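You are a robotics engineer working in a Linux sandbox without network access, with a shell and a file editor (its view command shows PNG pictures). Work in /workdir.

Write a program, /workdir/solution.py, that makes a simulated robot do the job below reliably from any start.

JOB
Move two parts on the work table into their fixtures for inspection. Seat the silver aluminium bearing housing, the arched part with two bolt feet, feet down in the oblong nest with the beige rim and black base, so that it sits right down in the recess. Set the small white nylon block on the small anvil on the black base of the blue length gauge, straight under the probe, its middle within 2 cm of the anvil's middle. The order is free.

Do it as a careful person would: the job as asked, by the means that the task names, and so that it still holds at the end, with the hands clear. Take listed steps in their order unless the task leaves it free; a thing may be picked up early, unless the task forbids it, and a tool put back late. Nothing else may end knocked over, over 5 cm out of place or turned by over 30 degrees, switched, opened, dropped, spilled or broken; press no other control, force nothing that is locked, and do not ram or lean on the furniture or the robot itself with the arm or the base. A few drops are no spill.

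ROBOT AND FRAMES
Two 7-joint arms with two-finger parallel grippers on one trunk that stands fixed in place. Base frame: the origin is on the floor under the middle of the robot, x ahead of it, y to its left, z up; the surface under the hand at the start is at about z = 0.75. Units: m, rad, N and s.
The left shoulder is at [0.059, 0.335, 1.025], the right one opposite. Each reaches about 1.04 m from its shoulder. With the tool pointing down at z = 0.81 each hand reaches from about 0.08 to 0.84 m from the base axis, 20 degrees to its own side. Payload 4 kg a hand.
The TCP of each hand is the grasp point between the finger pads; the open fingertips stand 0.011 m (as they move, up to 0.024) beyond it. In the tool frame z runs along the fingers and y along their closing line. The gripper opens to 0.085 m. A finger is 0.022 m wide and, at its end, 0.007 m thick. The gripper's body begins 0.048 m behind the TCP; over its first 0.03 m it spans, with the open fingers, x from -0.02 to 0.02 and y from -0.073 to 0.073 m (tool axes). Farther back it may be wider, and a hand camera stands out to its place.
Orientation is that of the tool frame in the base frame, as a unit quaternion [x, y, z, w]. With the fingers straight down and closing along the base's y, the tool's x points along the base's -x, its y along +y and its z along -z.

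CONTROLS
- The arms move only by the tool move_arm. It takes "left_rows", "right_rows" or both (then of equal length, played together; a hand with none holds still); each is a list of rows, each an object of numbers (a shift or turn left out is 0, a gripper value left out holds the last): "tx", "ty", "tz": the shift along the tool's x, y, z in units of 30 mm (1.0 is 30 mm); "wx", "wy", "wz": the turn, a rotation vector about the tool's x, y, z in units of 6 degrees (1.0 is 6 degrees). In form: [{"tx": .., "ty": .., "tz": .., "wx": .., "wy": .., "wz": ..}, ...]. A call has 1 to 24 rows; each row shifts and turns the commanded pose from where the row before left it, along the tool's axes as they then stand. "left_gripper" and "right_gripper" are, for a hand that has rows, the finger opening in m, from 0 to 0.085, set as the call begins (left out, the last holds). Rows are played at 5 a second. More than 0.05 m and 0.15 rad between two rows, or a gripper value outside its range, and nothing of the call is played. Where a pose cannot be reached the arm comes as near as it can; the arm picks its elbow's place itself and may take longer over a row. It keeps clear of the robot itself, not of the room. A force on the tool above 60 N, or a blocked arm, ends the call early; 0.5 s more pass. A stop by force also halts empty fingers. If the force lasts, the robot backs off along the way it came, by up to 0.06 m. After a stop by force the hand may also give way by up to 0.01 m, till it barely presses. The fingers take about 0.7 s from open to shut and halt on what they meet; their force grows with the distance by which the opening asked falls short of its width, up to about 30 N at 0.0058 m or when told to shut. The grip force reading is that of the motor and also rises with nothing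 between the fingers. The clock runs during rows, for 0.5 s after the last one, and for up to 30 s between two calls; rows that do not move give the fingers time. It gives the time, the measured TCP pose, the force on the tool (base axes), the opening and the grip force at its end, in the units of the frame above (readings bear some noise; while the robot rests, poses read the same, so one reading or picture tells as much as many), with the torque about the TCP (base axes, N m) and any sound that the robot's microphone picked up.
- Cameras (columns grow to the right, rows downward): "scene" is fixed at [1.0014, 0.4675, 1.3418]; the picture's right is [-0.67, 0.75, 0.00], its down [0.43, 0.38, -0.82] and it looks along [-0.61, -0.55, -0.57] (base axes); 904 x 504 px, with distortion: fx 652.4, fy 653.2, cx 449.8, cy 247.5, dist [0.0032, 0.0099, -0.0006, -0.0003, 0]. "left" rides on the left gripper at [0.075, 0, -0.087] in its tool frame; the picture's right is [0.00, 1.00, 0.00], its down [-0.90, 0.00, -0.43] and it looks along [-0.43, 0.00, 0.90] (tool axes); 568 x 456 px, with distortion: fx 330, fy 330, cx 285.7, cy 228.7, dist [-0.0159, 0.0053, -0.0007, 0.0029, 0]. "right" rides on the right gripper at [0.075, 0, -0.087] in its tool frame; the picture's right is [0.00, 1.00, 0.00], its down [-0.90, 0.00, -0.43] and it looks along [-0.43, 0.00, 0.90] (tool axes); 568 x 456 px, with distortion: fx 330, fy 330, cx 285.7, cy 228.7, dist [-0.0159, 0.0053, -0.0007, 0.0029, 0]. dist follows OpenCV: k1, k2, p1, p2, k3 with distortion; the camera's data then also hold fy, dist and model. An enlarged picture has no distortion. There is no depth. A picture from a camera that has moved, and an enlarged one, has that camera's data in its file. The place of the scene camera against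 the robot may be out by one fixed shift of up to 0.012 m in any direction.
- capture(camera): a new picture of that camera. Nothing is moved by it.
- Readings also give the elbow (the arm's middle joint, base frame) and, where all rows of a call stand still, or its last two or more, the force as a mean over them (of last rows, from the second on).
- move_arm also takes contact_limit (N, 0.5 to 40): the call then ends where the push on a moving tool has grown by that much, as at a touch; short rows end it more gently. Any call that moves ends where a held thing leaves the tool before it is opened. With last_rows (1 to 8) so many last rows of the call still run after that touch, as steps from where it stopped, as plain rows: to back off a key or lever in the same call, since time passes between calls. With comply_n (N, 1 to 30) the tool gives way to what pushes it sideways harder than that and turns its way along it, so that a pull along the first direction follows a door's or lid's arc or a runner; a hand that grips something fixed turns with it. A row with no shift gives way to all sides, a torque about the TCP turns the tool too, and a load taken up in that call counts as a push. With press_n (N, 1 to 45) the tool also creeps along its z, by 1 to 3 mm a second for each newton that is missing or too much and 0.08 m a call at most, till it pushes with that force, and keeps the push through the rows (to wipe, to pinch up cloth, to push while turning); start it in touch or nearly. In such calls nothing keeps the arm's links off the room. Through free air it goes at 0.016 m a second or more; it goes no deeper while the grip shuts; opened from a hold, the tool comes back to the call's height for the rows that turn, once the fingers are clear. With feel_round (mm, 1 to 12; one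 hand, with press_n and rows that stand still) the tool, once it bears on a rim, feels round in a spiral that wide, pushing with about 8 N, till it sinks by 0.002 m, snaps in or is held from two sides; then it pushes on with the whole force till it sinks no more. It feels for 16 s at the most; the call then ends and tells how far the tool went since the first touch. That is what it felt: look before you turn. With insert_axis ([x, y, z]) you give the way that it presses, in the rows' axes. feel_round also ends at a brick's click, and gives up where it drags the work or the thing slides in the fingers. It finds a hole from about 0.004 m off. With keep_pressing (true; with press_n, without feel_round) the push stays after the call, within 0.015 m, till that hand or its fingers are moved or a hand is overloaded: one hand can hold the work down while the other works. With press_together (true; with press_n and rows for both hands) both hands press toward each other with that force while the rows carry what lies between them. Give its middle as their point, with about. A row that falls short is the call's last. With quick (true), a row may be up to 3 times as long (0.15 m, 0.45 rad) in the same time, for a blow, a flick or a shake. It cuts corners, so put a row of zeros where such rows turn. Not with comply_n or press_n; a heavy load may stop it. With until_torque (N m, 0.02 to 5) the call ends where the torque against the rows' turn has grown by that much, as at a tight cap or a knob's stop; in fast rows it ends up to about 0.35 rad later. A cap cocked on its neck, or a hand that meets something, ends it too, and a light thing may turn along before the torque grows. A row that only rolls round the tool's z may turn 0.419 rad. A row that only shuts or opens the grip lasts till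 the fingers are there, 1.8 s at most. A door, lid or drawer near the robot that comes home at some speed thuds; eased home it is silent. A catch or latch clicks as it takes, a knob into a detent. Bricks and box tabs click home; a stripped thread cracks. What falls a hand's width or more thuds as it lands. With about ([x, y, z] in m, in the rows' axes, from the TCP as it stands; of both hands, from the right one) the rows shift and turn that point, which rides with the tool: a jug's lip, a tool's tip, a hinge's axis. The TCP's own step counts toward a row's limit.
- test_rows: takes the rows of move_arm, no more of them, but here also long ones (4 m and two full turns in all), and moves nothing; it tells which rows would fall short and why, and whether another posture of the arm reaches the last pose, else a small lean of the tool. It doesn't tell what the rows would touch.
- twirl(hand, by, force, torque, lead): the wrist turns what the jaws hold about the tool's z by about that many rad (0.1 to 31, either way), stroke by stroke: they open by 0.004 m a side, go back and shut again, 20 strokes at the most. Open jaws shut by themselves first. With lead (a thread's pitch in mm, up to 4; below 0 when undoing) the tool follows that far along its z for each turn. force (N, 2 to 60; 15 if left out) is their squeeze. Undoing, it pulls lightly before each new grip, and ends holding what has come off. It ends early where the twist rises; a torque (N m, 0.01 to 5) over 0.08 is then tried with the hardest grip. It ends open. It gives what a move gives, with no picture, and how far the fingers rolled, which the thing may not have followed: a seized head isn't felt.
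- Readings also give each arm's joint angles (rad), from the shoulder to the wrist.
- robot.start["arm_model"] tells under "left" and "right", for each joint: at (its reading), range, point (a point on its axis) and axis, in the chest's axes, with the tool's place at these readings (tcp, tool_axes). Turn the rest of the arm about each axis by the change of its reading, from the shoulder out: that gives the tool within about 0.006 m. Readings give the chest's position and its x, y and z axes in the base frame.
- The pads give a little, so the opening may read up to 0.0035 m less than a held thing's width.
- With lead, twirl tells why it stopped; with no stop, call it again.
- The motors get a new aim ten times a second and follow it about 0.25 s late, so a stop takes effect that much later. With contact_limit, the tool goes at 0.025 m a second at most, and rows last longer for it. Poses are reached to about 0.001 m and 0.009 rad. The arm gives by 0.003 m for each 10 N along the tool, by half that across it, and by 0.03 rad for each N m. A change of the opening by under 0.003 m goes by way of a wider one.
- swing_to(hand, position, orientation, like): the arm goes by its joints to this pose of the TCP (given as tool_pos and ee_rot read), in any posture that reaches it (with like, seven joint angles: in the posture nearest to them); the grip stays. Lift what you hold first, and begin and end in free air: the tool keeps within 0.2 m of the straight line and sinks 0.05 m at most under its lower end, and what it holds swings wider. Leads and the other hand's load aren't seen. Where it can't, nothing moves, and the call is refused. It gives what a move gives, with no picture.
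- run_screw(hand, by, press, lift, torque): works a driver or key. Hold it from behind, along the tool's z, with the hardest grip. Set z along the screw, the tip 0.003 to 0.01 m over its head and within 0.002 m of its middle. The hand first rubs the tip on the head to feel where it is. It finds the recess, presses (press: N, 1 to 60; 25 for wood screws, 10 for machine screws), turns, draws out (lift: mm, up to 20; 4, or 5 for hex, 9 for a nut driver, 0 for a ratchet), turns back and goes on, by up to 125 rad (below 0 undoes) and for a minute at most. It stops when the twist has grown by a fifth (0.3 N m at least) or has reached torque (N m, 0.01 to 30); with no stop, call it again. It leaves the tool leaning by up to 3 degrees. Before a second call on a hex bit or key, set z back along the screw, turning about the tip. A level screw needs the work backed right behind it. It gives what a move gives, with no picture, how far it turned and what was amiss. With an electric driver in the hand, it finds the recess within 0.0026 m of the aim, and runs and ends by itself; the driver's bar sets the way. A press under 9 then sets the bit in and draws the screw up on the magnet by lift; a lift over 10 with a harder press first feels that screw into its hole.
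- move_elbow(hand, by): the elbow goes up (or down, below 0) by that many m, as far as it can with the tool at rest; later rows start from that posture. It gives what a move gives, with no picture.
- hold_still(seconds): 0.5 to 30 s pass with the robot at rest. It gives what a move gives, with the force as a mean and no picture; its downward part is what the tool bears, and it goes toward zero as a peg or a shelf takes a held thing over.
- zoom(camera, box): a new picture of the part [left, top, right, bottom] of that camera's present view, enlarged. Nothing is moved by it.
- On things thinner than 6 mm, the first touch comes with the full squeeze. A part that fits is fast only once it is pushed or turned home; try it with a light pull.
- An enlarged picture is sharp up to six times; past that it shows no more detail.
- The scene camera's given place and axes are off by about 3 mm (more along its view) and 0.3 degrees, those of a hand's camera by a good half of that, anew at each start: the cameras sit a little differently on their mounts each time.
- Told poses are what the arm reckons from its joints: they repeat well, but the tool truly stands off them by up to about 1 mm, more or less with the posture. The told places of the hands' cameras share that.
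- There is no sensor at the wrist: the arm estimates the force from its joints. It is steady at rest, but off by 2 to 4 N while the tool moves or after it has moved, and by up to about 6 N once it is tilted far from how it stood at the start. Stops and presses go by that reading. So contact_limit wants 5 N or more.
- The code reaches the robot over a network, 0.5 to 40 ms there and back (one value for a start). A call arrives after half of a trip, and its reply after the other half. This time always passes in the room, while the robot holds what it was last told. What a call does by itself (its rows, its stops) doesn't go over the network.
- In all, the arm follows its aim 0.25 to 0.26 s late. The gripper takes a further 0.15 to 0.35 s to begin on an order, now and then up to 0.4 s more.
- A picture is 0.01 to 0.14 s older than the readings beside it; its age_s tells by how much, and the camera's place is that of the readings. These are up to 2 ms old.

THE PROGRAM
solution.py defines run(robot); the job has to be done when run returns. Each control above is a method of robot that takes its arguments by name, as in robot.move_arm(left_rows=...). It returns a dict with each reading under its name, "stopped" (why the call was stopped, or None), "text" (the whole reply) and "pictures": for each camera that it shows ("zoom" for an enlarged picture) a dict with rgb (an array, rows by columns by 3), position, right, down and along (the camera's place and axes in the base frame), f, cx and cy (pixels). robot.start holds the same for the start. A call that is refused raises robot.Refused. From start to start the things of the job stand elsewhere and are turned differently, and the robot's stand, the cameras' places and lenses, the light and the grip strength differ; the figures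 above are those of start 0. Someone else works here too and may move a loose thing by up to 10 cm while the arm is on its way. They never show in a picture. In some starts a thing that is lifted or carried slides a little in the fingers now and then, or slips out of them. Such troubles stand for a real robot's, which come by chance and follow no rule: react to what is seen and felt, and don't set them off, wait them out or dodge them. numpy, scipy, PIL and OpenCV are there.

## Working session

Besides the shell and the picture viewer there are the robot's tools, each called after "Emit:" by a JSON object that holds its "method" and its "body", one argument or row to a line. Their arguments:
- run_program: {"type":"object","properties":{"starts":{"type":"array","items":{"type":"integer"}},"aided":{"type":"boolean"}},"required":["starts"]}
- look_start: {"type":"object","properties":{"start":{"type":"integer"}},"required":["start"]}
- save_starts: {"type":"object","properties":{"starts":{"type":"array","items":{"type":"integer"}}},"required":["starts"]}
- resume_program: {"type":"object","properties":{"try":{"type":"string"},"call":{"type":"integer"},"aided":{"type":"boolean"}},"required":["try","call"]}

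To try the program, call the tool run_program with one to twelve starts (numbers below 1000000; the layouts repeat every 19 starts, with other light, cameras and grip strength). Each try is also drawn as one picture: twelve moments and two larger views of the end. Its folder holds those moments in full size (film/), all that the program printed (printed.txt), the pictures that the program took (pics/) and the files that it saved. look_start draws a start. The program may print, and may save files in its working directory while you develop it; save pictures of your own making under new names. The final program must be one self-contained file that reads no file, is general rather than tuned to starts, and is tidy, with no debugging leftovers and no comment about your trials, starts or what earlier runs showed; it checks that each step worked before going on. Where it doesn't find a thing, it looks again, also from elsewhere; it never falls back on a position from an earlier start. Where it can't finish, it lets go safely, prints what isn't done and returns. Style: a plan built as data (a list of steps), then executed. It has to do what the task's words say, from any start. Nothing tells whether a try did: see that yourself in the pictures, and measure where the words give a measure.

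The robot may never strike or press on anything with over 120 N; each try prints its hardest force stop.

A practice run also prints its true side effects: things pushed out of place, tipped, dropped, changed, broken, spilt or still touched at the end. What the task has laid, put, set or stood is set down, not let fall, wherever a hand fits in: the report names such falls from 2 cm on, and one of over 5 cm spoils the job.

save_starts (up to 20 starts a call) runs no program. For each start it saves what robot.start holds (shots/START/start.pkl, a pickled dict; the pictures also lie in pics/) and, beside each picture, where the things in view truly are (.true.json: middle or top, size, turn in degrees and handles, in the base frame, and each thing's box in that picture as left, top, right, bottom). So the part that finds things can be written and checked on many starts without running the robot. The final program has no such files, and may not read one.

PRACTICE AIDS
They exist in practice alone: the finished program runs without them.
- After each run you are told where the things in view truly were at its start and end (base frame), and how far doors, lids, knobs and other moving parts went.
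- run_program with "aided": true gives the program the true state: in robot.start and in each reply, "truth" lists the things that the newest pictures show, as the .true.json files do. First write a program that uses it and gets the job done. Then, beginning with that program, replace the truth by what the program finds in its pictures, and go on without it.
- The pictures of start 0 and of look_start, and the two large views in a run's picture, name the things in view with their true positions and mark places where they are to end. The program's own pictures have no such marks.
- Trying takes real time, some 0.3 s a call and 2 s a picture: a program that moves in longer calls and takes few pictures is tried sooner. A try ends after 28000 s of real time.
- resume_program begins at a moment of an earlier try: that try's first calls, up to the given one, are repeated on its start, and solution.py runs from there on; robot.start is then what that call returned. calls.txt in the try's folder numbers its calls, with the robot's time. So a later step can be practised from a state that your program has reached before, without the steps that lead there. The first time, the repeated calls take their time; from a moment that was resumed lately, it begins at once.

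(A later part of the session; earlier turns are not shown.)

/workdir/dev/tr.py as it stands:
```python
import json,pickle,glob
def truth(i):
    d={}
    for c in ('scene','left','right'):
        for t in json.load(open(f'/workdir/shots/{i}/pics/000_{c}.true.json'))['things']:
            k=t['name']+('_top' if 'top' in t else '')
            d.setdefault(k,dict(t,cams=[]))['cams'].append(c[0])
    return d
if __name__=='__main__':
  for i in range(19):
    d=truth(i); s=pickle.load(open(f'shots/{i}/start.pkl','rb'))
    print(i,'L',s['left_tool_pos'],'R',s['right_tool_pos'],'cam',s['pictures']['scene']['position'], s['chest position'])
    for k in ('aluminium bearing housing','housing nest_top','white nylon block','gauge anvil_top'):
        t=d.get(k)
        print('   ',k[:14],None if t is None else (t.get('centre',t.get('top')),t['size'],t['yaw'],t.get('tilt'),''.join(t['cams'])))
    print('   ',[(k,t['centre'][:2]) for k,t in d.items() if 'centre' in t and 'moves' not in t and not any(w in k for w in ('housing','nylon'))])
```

View /workdir/dev/a.png

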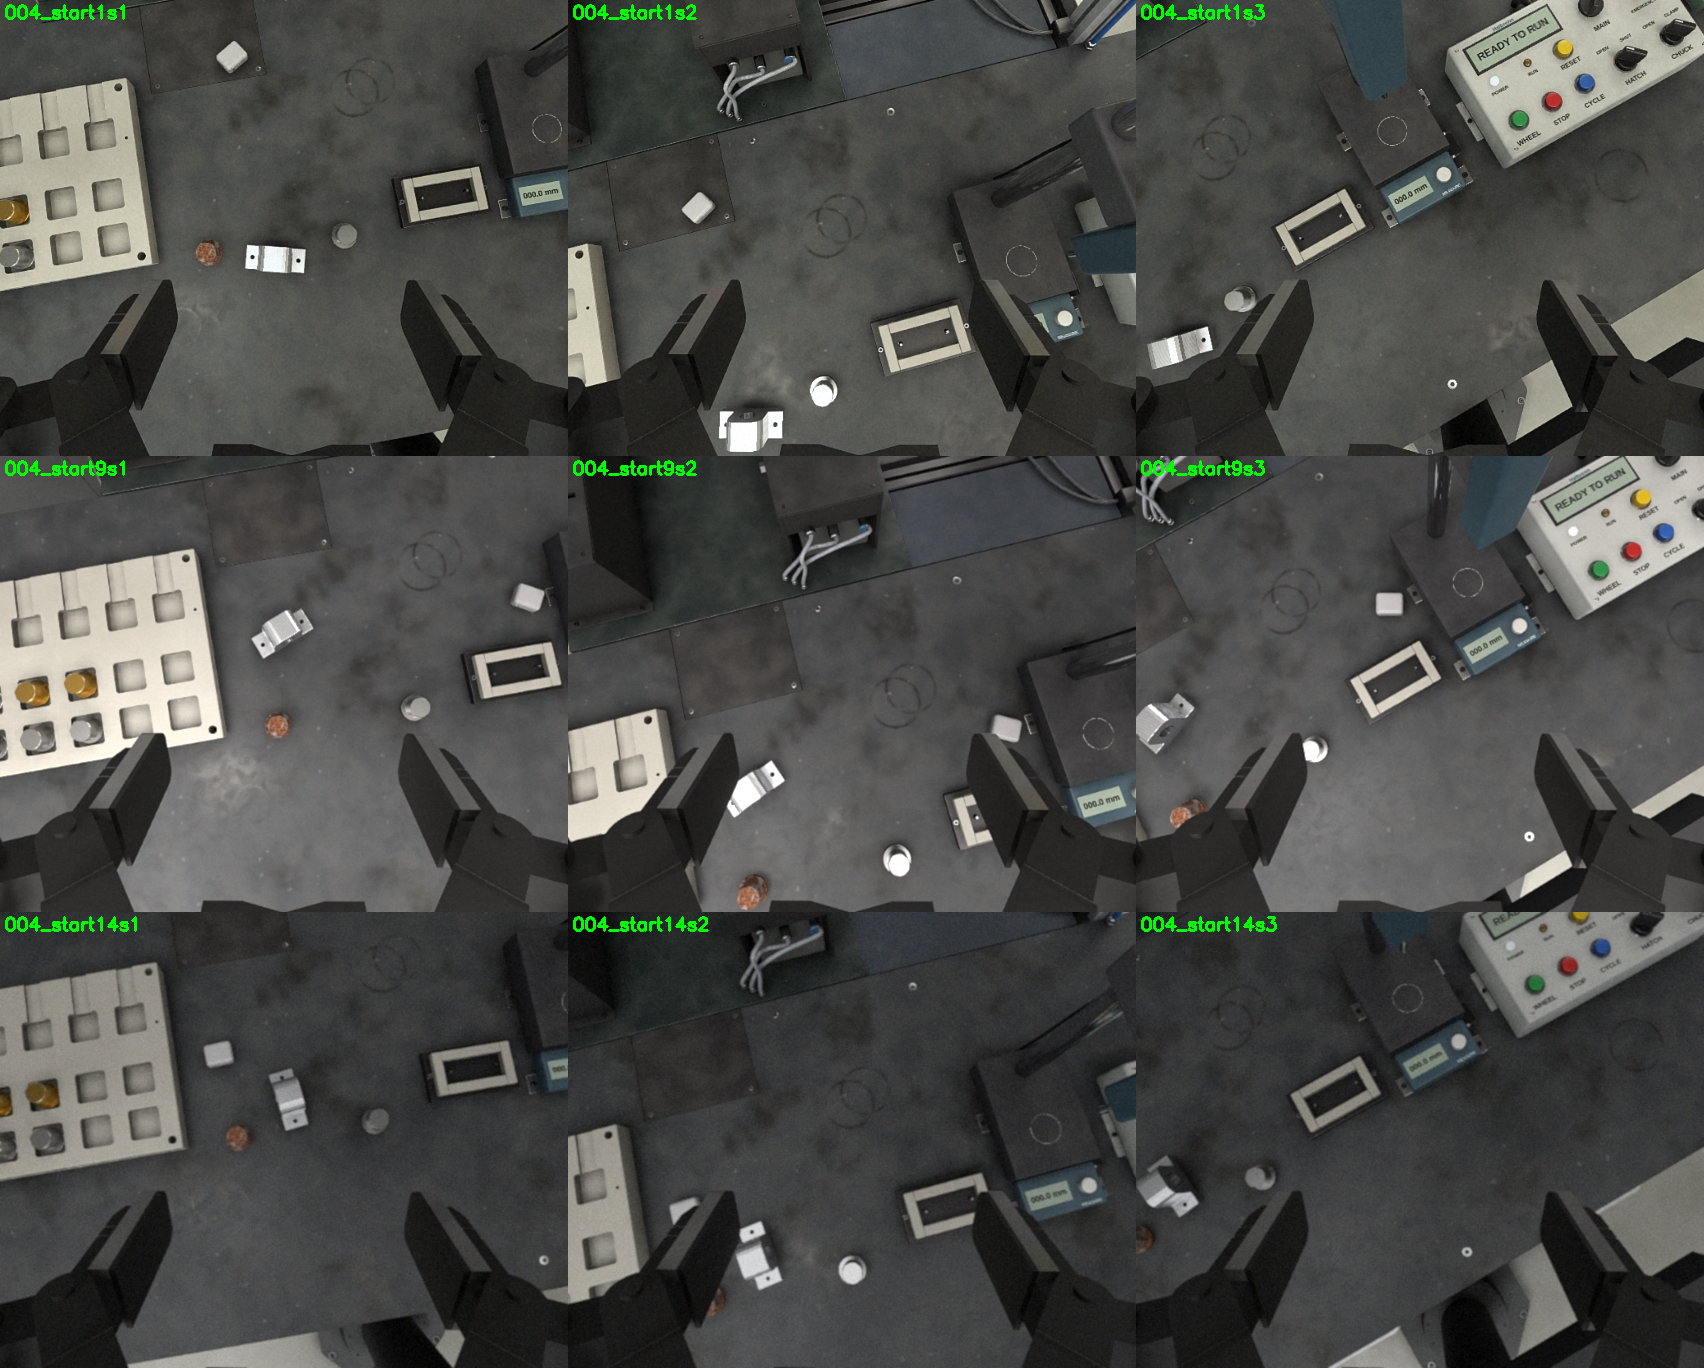

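View /workdir/dev/b.png

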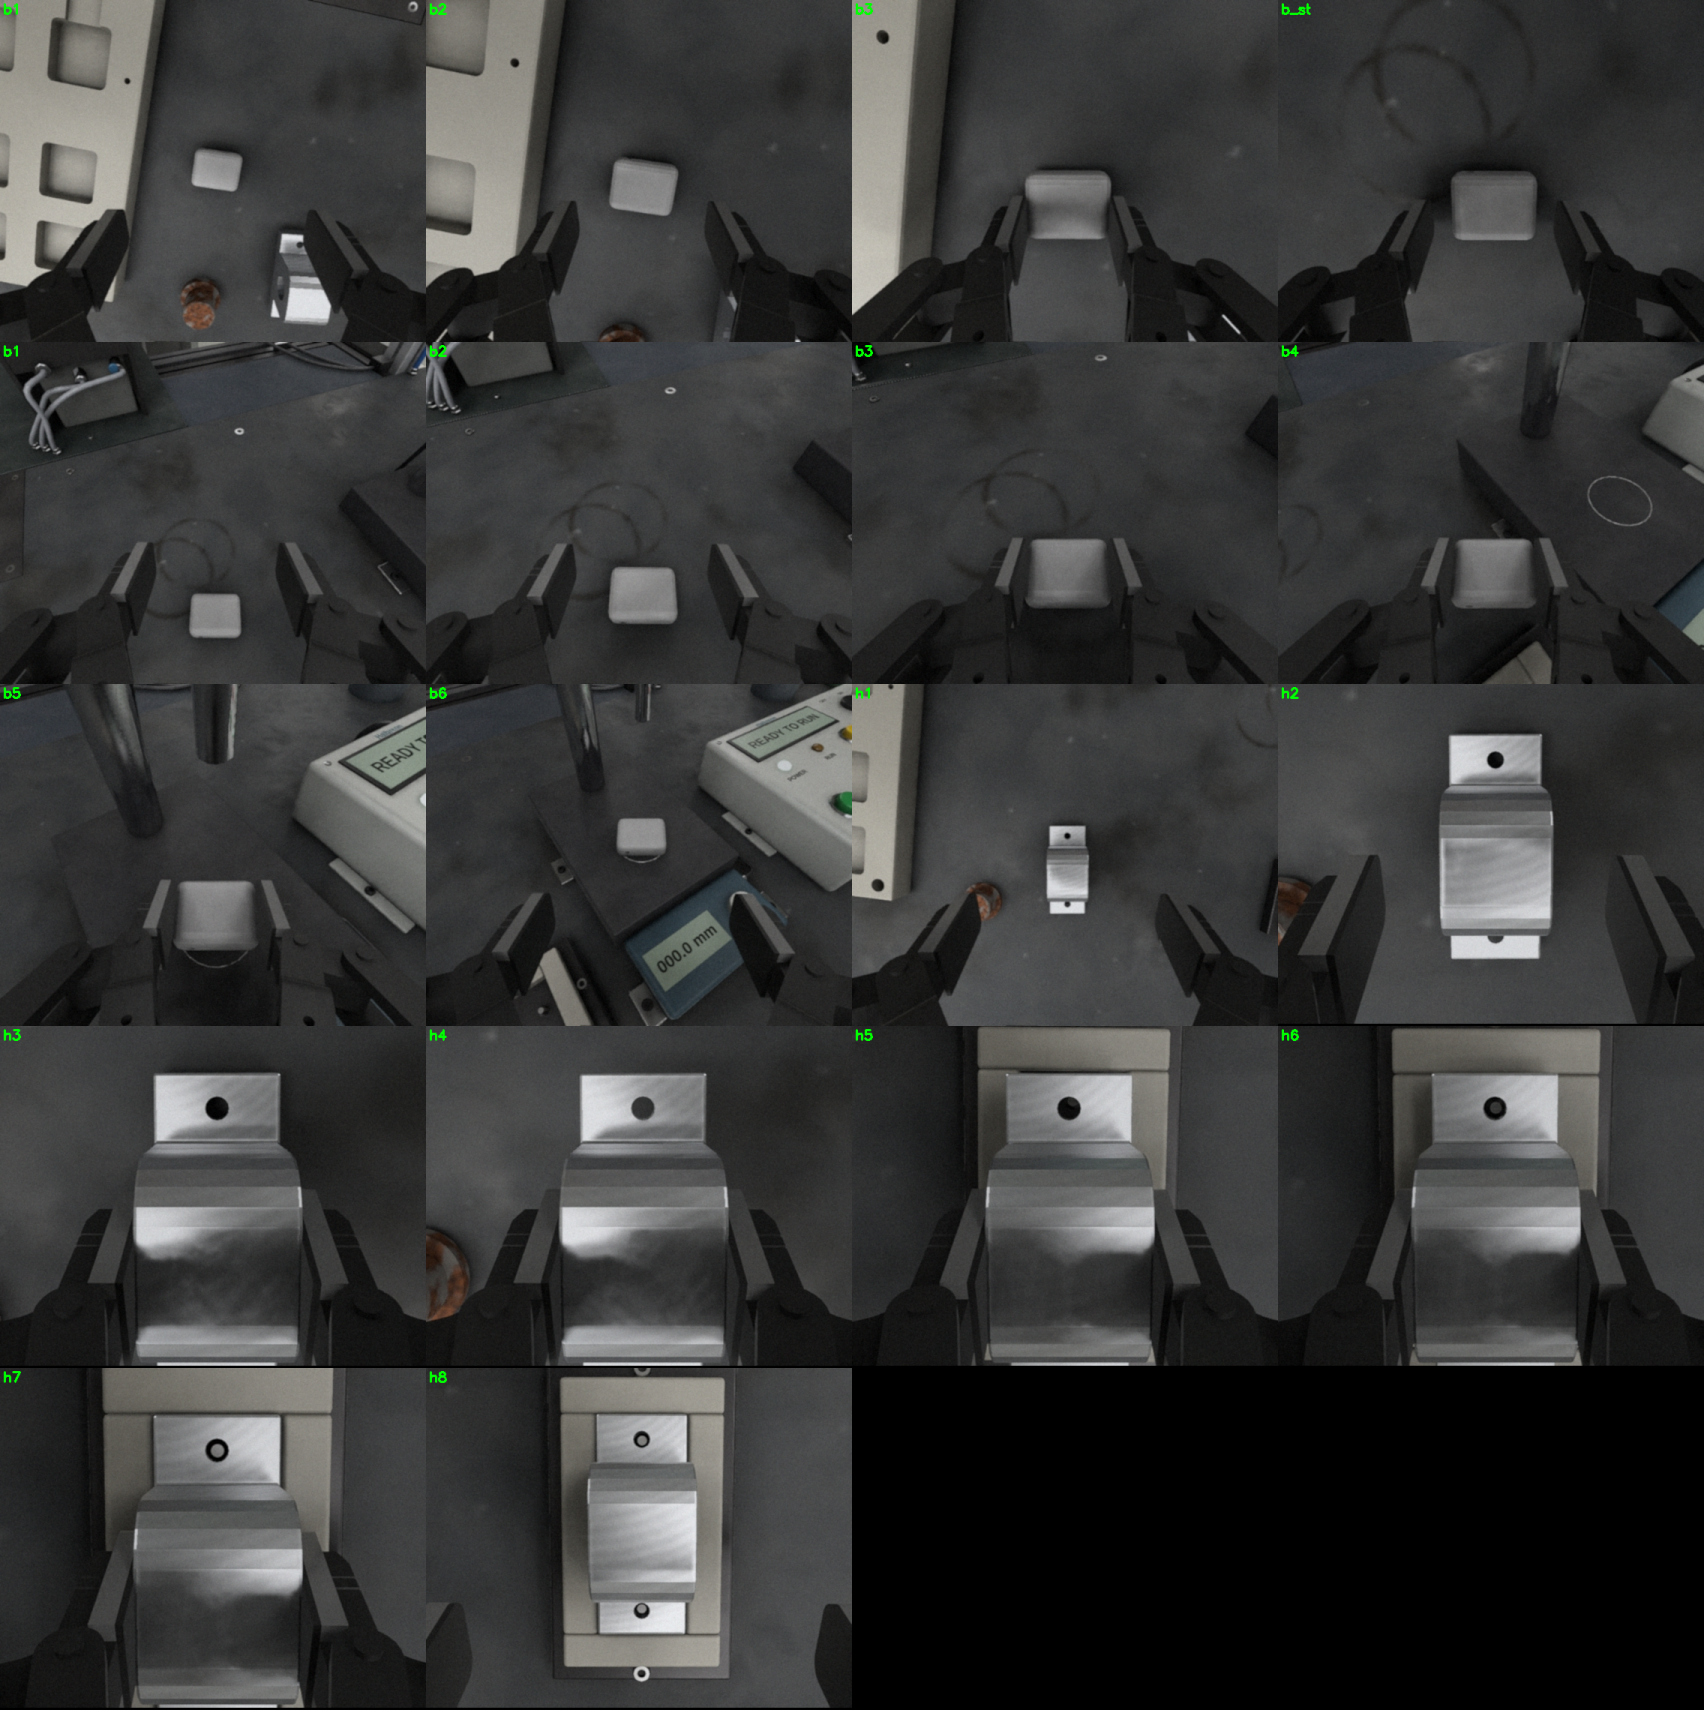

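```bash
cd /workdir; cat > dev/v2.py <<'E'
import sys,pickle,numpy as np; sys.path.insert(0,'dev')
from tr import truth
for i in range(19):
    d=truth(i); s=pickle.load(open(f'shots/{i}/start.pkl','rb'))
    g=lambda k:(d[k].get('centre',d[k].get('top'))[:2],d[k]['yaw']) if k in d else None
    b=g('white nylon block')
    print(i,'B',b,round(np.hypot(b[0][0]-.059,b[0][1]-.335),3) if b else None,'H',g('aluminium bearing housing'),'N',g('housing nest_top')[0],'sp',[g(k)[0] for k in d if 'spigot' in k and d[k]['centre'][2]<.77],'L',np.round(s['left_tool_pos'],2),'R',np.round(s['right_tool_pos'],2),'cam',np.round(s['pictures']['scene']['position'],2))
print(s['arm_model']['left'])
P=pickle.load(open('runs/002_start0/P.pkl','rb')); print(P.keys())
E
python3 dev/v2.py
```

```text
0 B ([0.643, -0.165], -94.0) 0.769 H ([0.618, 0.243], 93.0) N [0.58, -0.12] sp [[0.532, 0.25], [0.522, 0.04]] L [0.43 0.15 1.08] R [ 0.46 -0.29  1.05] cam [1.   0.47 1.34]
1 B ([0.909, 0.265], -147.0) 0.853 H ([0.578, 0.251], 76.0) N [0.63, -0.02] sp [[0.595, 0.14], [0.605, 0.35]] L [0.49 0.23 1.01] R [ 0.52 -0.17  0.99] cam [0.7  0.68 1.45]
2 B ([0.922, 0.072], 77.0) 0.902 H ([0.515, 0.031], 79.0) N [0.58, -0.12] sp [[0.68, 0.088]] L [0.51 0.2  1.05] R [ 0.45 -0.31  1.07] cam [1.28 0.09 1.39]
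3 B ([0.984, 0.165], -94.0) 0.94 H ([0.739, 0.146], 151.0) N [0.68, -0.12] sp [[0.702, 0.25], [0.692, 0.04]] L [0.42 0.2  1.08] R [ 0.43 -0.17  1.08] cam [0.76 0.48 1.59]
4 B ([0.927, 0.198], 31.0) 0.879 H ([0.607, 0.089], -1.0) N [0.58, -0.12] sp [[0.71, 0.25], [0.7, 0.04]] L [0.49 0.24 1.07] R [ 0.49 -0.23  1.03] cam [0.82 0.54 1.52]
5 B ([0.91, -0.011], 110.0) 0.919 H ([0.664, 0.183], -79.0) N [0.68, -0.02] sp [[0.816, 0.14], [0.826, 0.35]] L [0.48 0.25 1.01] R [ 0.43 -0.16  1.06] cam [1.17 0.32 1.44]
6 B ([0.714, -0.014], 113.0) 0.742 H ([0.628, 0.171], -14.0) N [0.58, -0.12] sp [[0.565, 0.04], [0.575, 0.25]] L [0.45 0.11 1.07] R [ 0.48 -0.25  1.01] cam [ 1.17 -0.03  1.33]
7 B ([0.829, -0.12], -39.0) 0.894 H ([0.602, 0.161], -169.0) N [0.63, -0.12] sp [[0.72, 0.005], [0.73, 0.215]] L [0.45 0.08 1.08] R [ 0.45 -0.31  1.07] cam [0.82 0.43 1.54]
8 B ([0.917, -0.003], -62.0) 0.922 H ([0.564, 0.109], -63.0) N [0.63, -0.07] sp [[0.753, 0.09]] L [0.44 0.12 1.04] R [ 0.47 -0.27  1.05] cam [1.01 0.3  1.56]
9 B ([0.689, -0.17], 150.0) 0.807 H ([0.699, 0.219], -69.0) N [0.58, -0.12] sp [[0.551, 0.04], [0.561, 0.25]] L [0.54 0.09 1.01] R [ 0.48 -0.25  1.03] cam [1.31 0.25 1.71]
10 B ([0.874, 0.09], 75.0) 0.851 H ([0.598, 0.155], 175.0) N [0.63, -0.17] sp [[0.72, -0.043], [0.73, 0.167]] L [0.45 0.11 1.08] R [ 0.56 -0.32  0.98] cam [0.8  0.61 1.36]
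11 B ([0.923, 0.076], -85.0) 0.902 H ([0.752, 0.255], -18.0) N [0.68, -0.02] sp [] L [0.39 0.67 0.99] R [ 0.49 -0.23  1.02] cam [1.15 0.78 1.55]
12 B ([0.885, 0.221], 151.0) 0.834 H ([0.578, 0.3], 112.0) N [0.63, -0.02] sp [[0.73, 0.297], [0.72, 0.087]] L [0.5  0.22 1.05] R [ 0.52 -0.14  1.01] cam [0.87 0.95 1.64]
13 B ([0.914, 0.136], 81.0) 0.878 H ([0.564, 0.25], 104.0) N [0.63, -0.02] sp [[0.73, 0.298], [0.72, 0.088]] L [0.49 0.24 1.05] R [ 0.44 -0.12  1.06] cam [1.07 0.56 1.88]
14 B ([0.771, 0.31], -177.0) 0.712 H ([0.682, 0.215], -173.0) N [0.68, -0.07] sp [[0.637, 0.3], [0.627, 0.09]] L [0.46 0.29 1.06] R [ 0.5  -0.22  1.01] cam [1.04 0.33 1.54]
15 B ([0.804, -0.053], 65.0) 0.84 H ([0.526, 0.109], 77.0) N [0.58, -0.07] sp [[0.594, 0.09], [0.604, 0.3]] L [0.51 0.19 0.99] R [ 0.55 -0.3   0.99] cam [1.14 0.58 1.68]
16 B ([0.955, 0.005], 99.0) 0.955 H ([0.587, 0.145], 157.0) N [0.58, -0.22] sp [[0.68, 0.05], [0.67, -0.16]] L [0.54 0.09 1.  ] R [ 0.44 -0.32  1.04] cam [ 1.29 -0.02  1.54]
17 B ([0.853, 0.052], 14.0) 0.843 H ([0.516, 0.26], -150.0) N [0.58, -0.07] sp [[0.68, 0.232], [0.67, 0.022]] L [0.52 0.26 1.01] R [ 0.5  -0.21  1.  ] cam [1.13 0.08 1.55]
18 B ([0.97, 0.279], 72.0) 0.913 H ([0.55, 0.229], -177.0) N [0.63, -0.02] sp [[0.621, 0.35], [0.611, 0.14]] L [0.48 0.26 1.08] R [ 0.43 -0.17  1.09] cam [ 0.71 -0.61  1.51]
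{'at': [-0.49498, 0.42307, -1.00671, 1.41878, 0.35657, 1.49086, 2.64574], 'range': [[-3.05433, 3.05433], [-2.19911, 2.19911], [-3.05433, 3.05433], [0.03491, 2.53073], [-3.05433, 3.05433], [-2.04204, 2.04204], [-3.05433, 3.05433]], 'point': [[0.06, 0.33, -0.1284], [0.0574, 0.3347, 0.0], [0.1304, 0.3814, 0.1918], [0.2037, 0.4171, 0.3859], [0.3835, 0.3124, 0.3716], [0.4762, 0.2617, 0.3633], [0.4763, 0.2617, 0.1958]], 'axis': [[0.0, 0.0, -1.0], [-0.475, 0.88, 0.0], [0.3613, 0.195, 0.9118], [0.4242, 0.8365, -0.3469], [0.8755, -0.4767, -0.0789], [0.4782, 0.8782, 0.0011], [0.0013, 0.0006, -1.0]], 'slides': [False, False, False, False, False, False, False], 'tcp': [0.4765, 0.2617, 0.0538], 'tool_axes': [[-1.0, 0.0029, -0.0013], [0.0029, 1.0, 0.0006], [0.0013, 0.0006, -1.0]]}
dict_keys(['s_gauge', 's_nest', 's_hous', 'h1', 'h1z', 'h2', 'n1', 'n1z', 'n2', 'n2z', 'hand1', 'hand1z', 'hand2z', 'hand3z', 'hand4z', 'hand5z', 'g1', 'g1z'])
```

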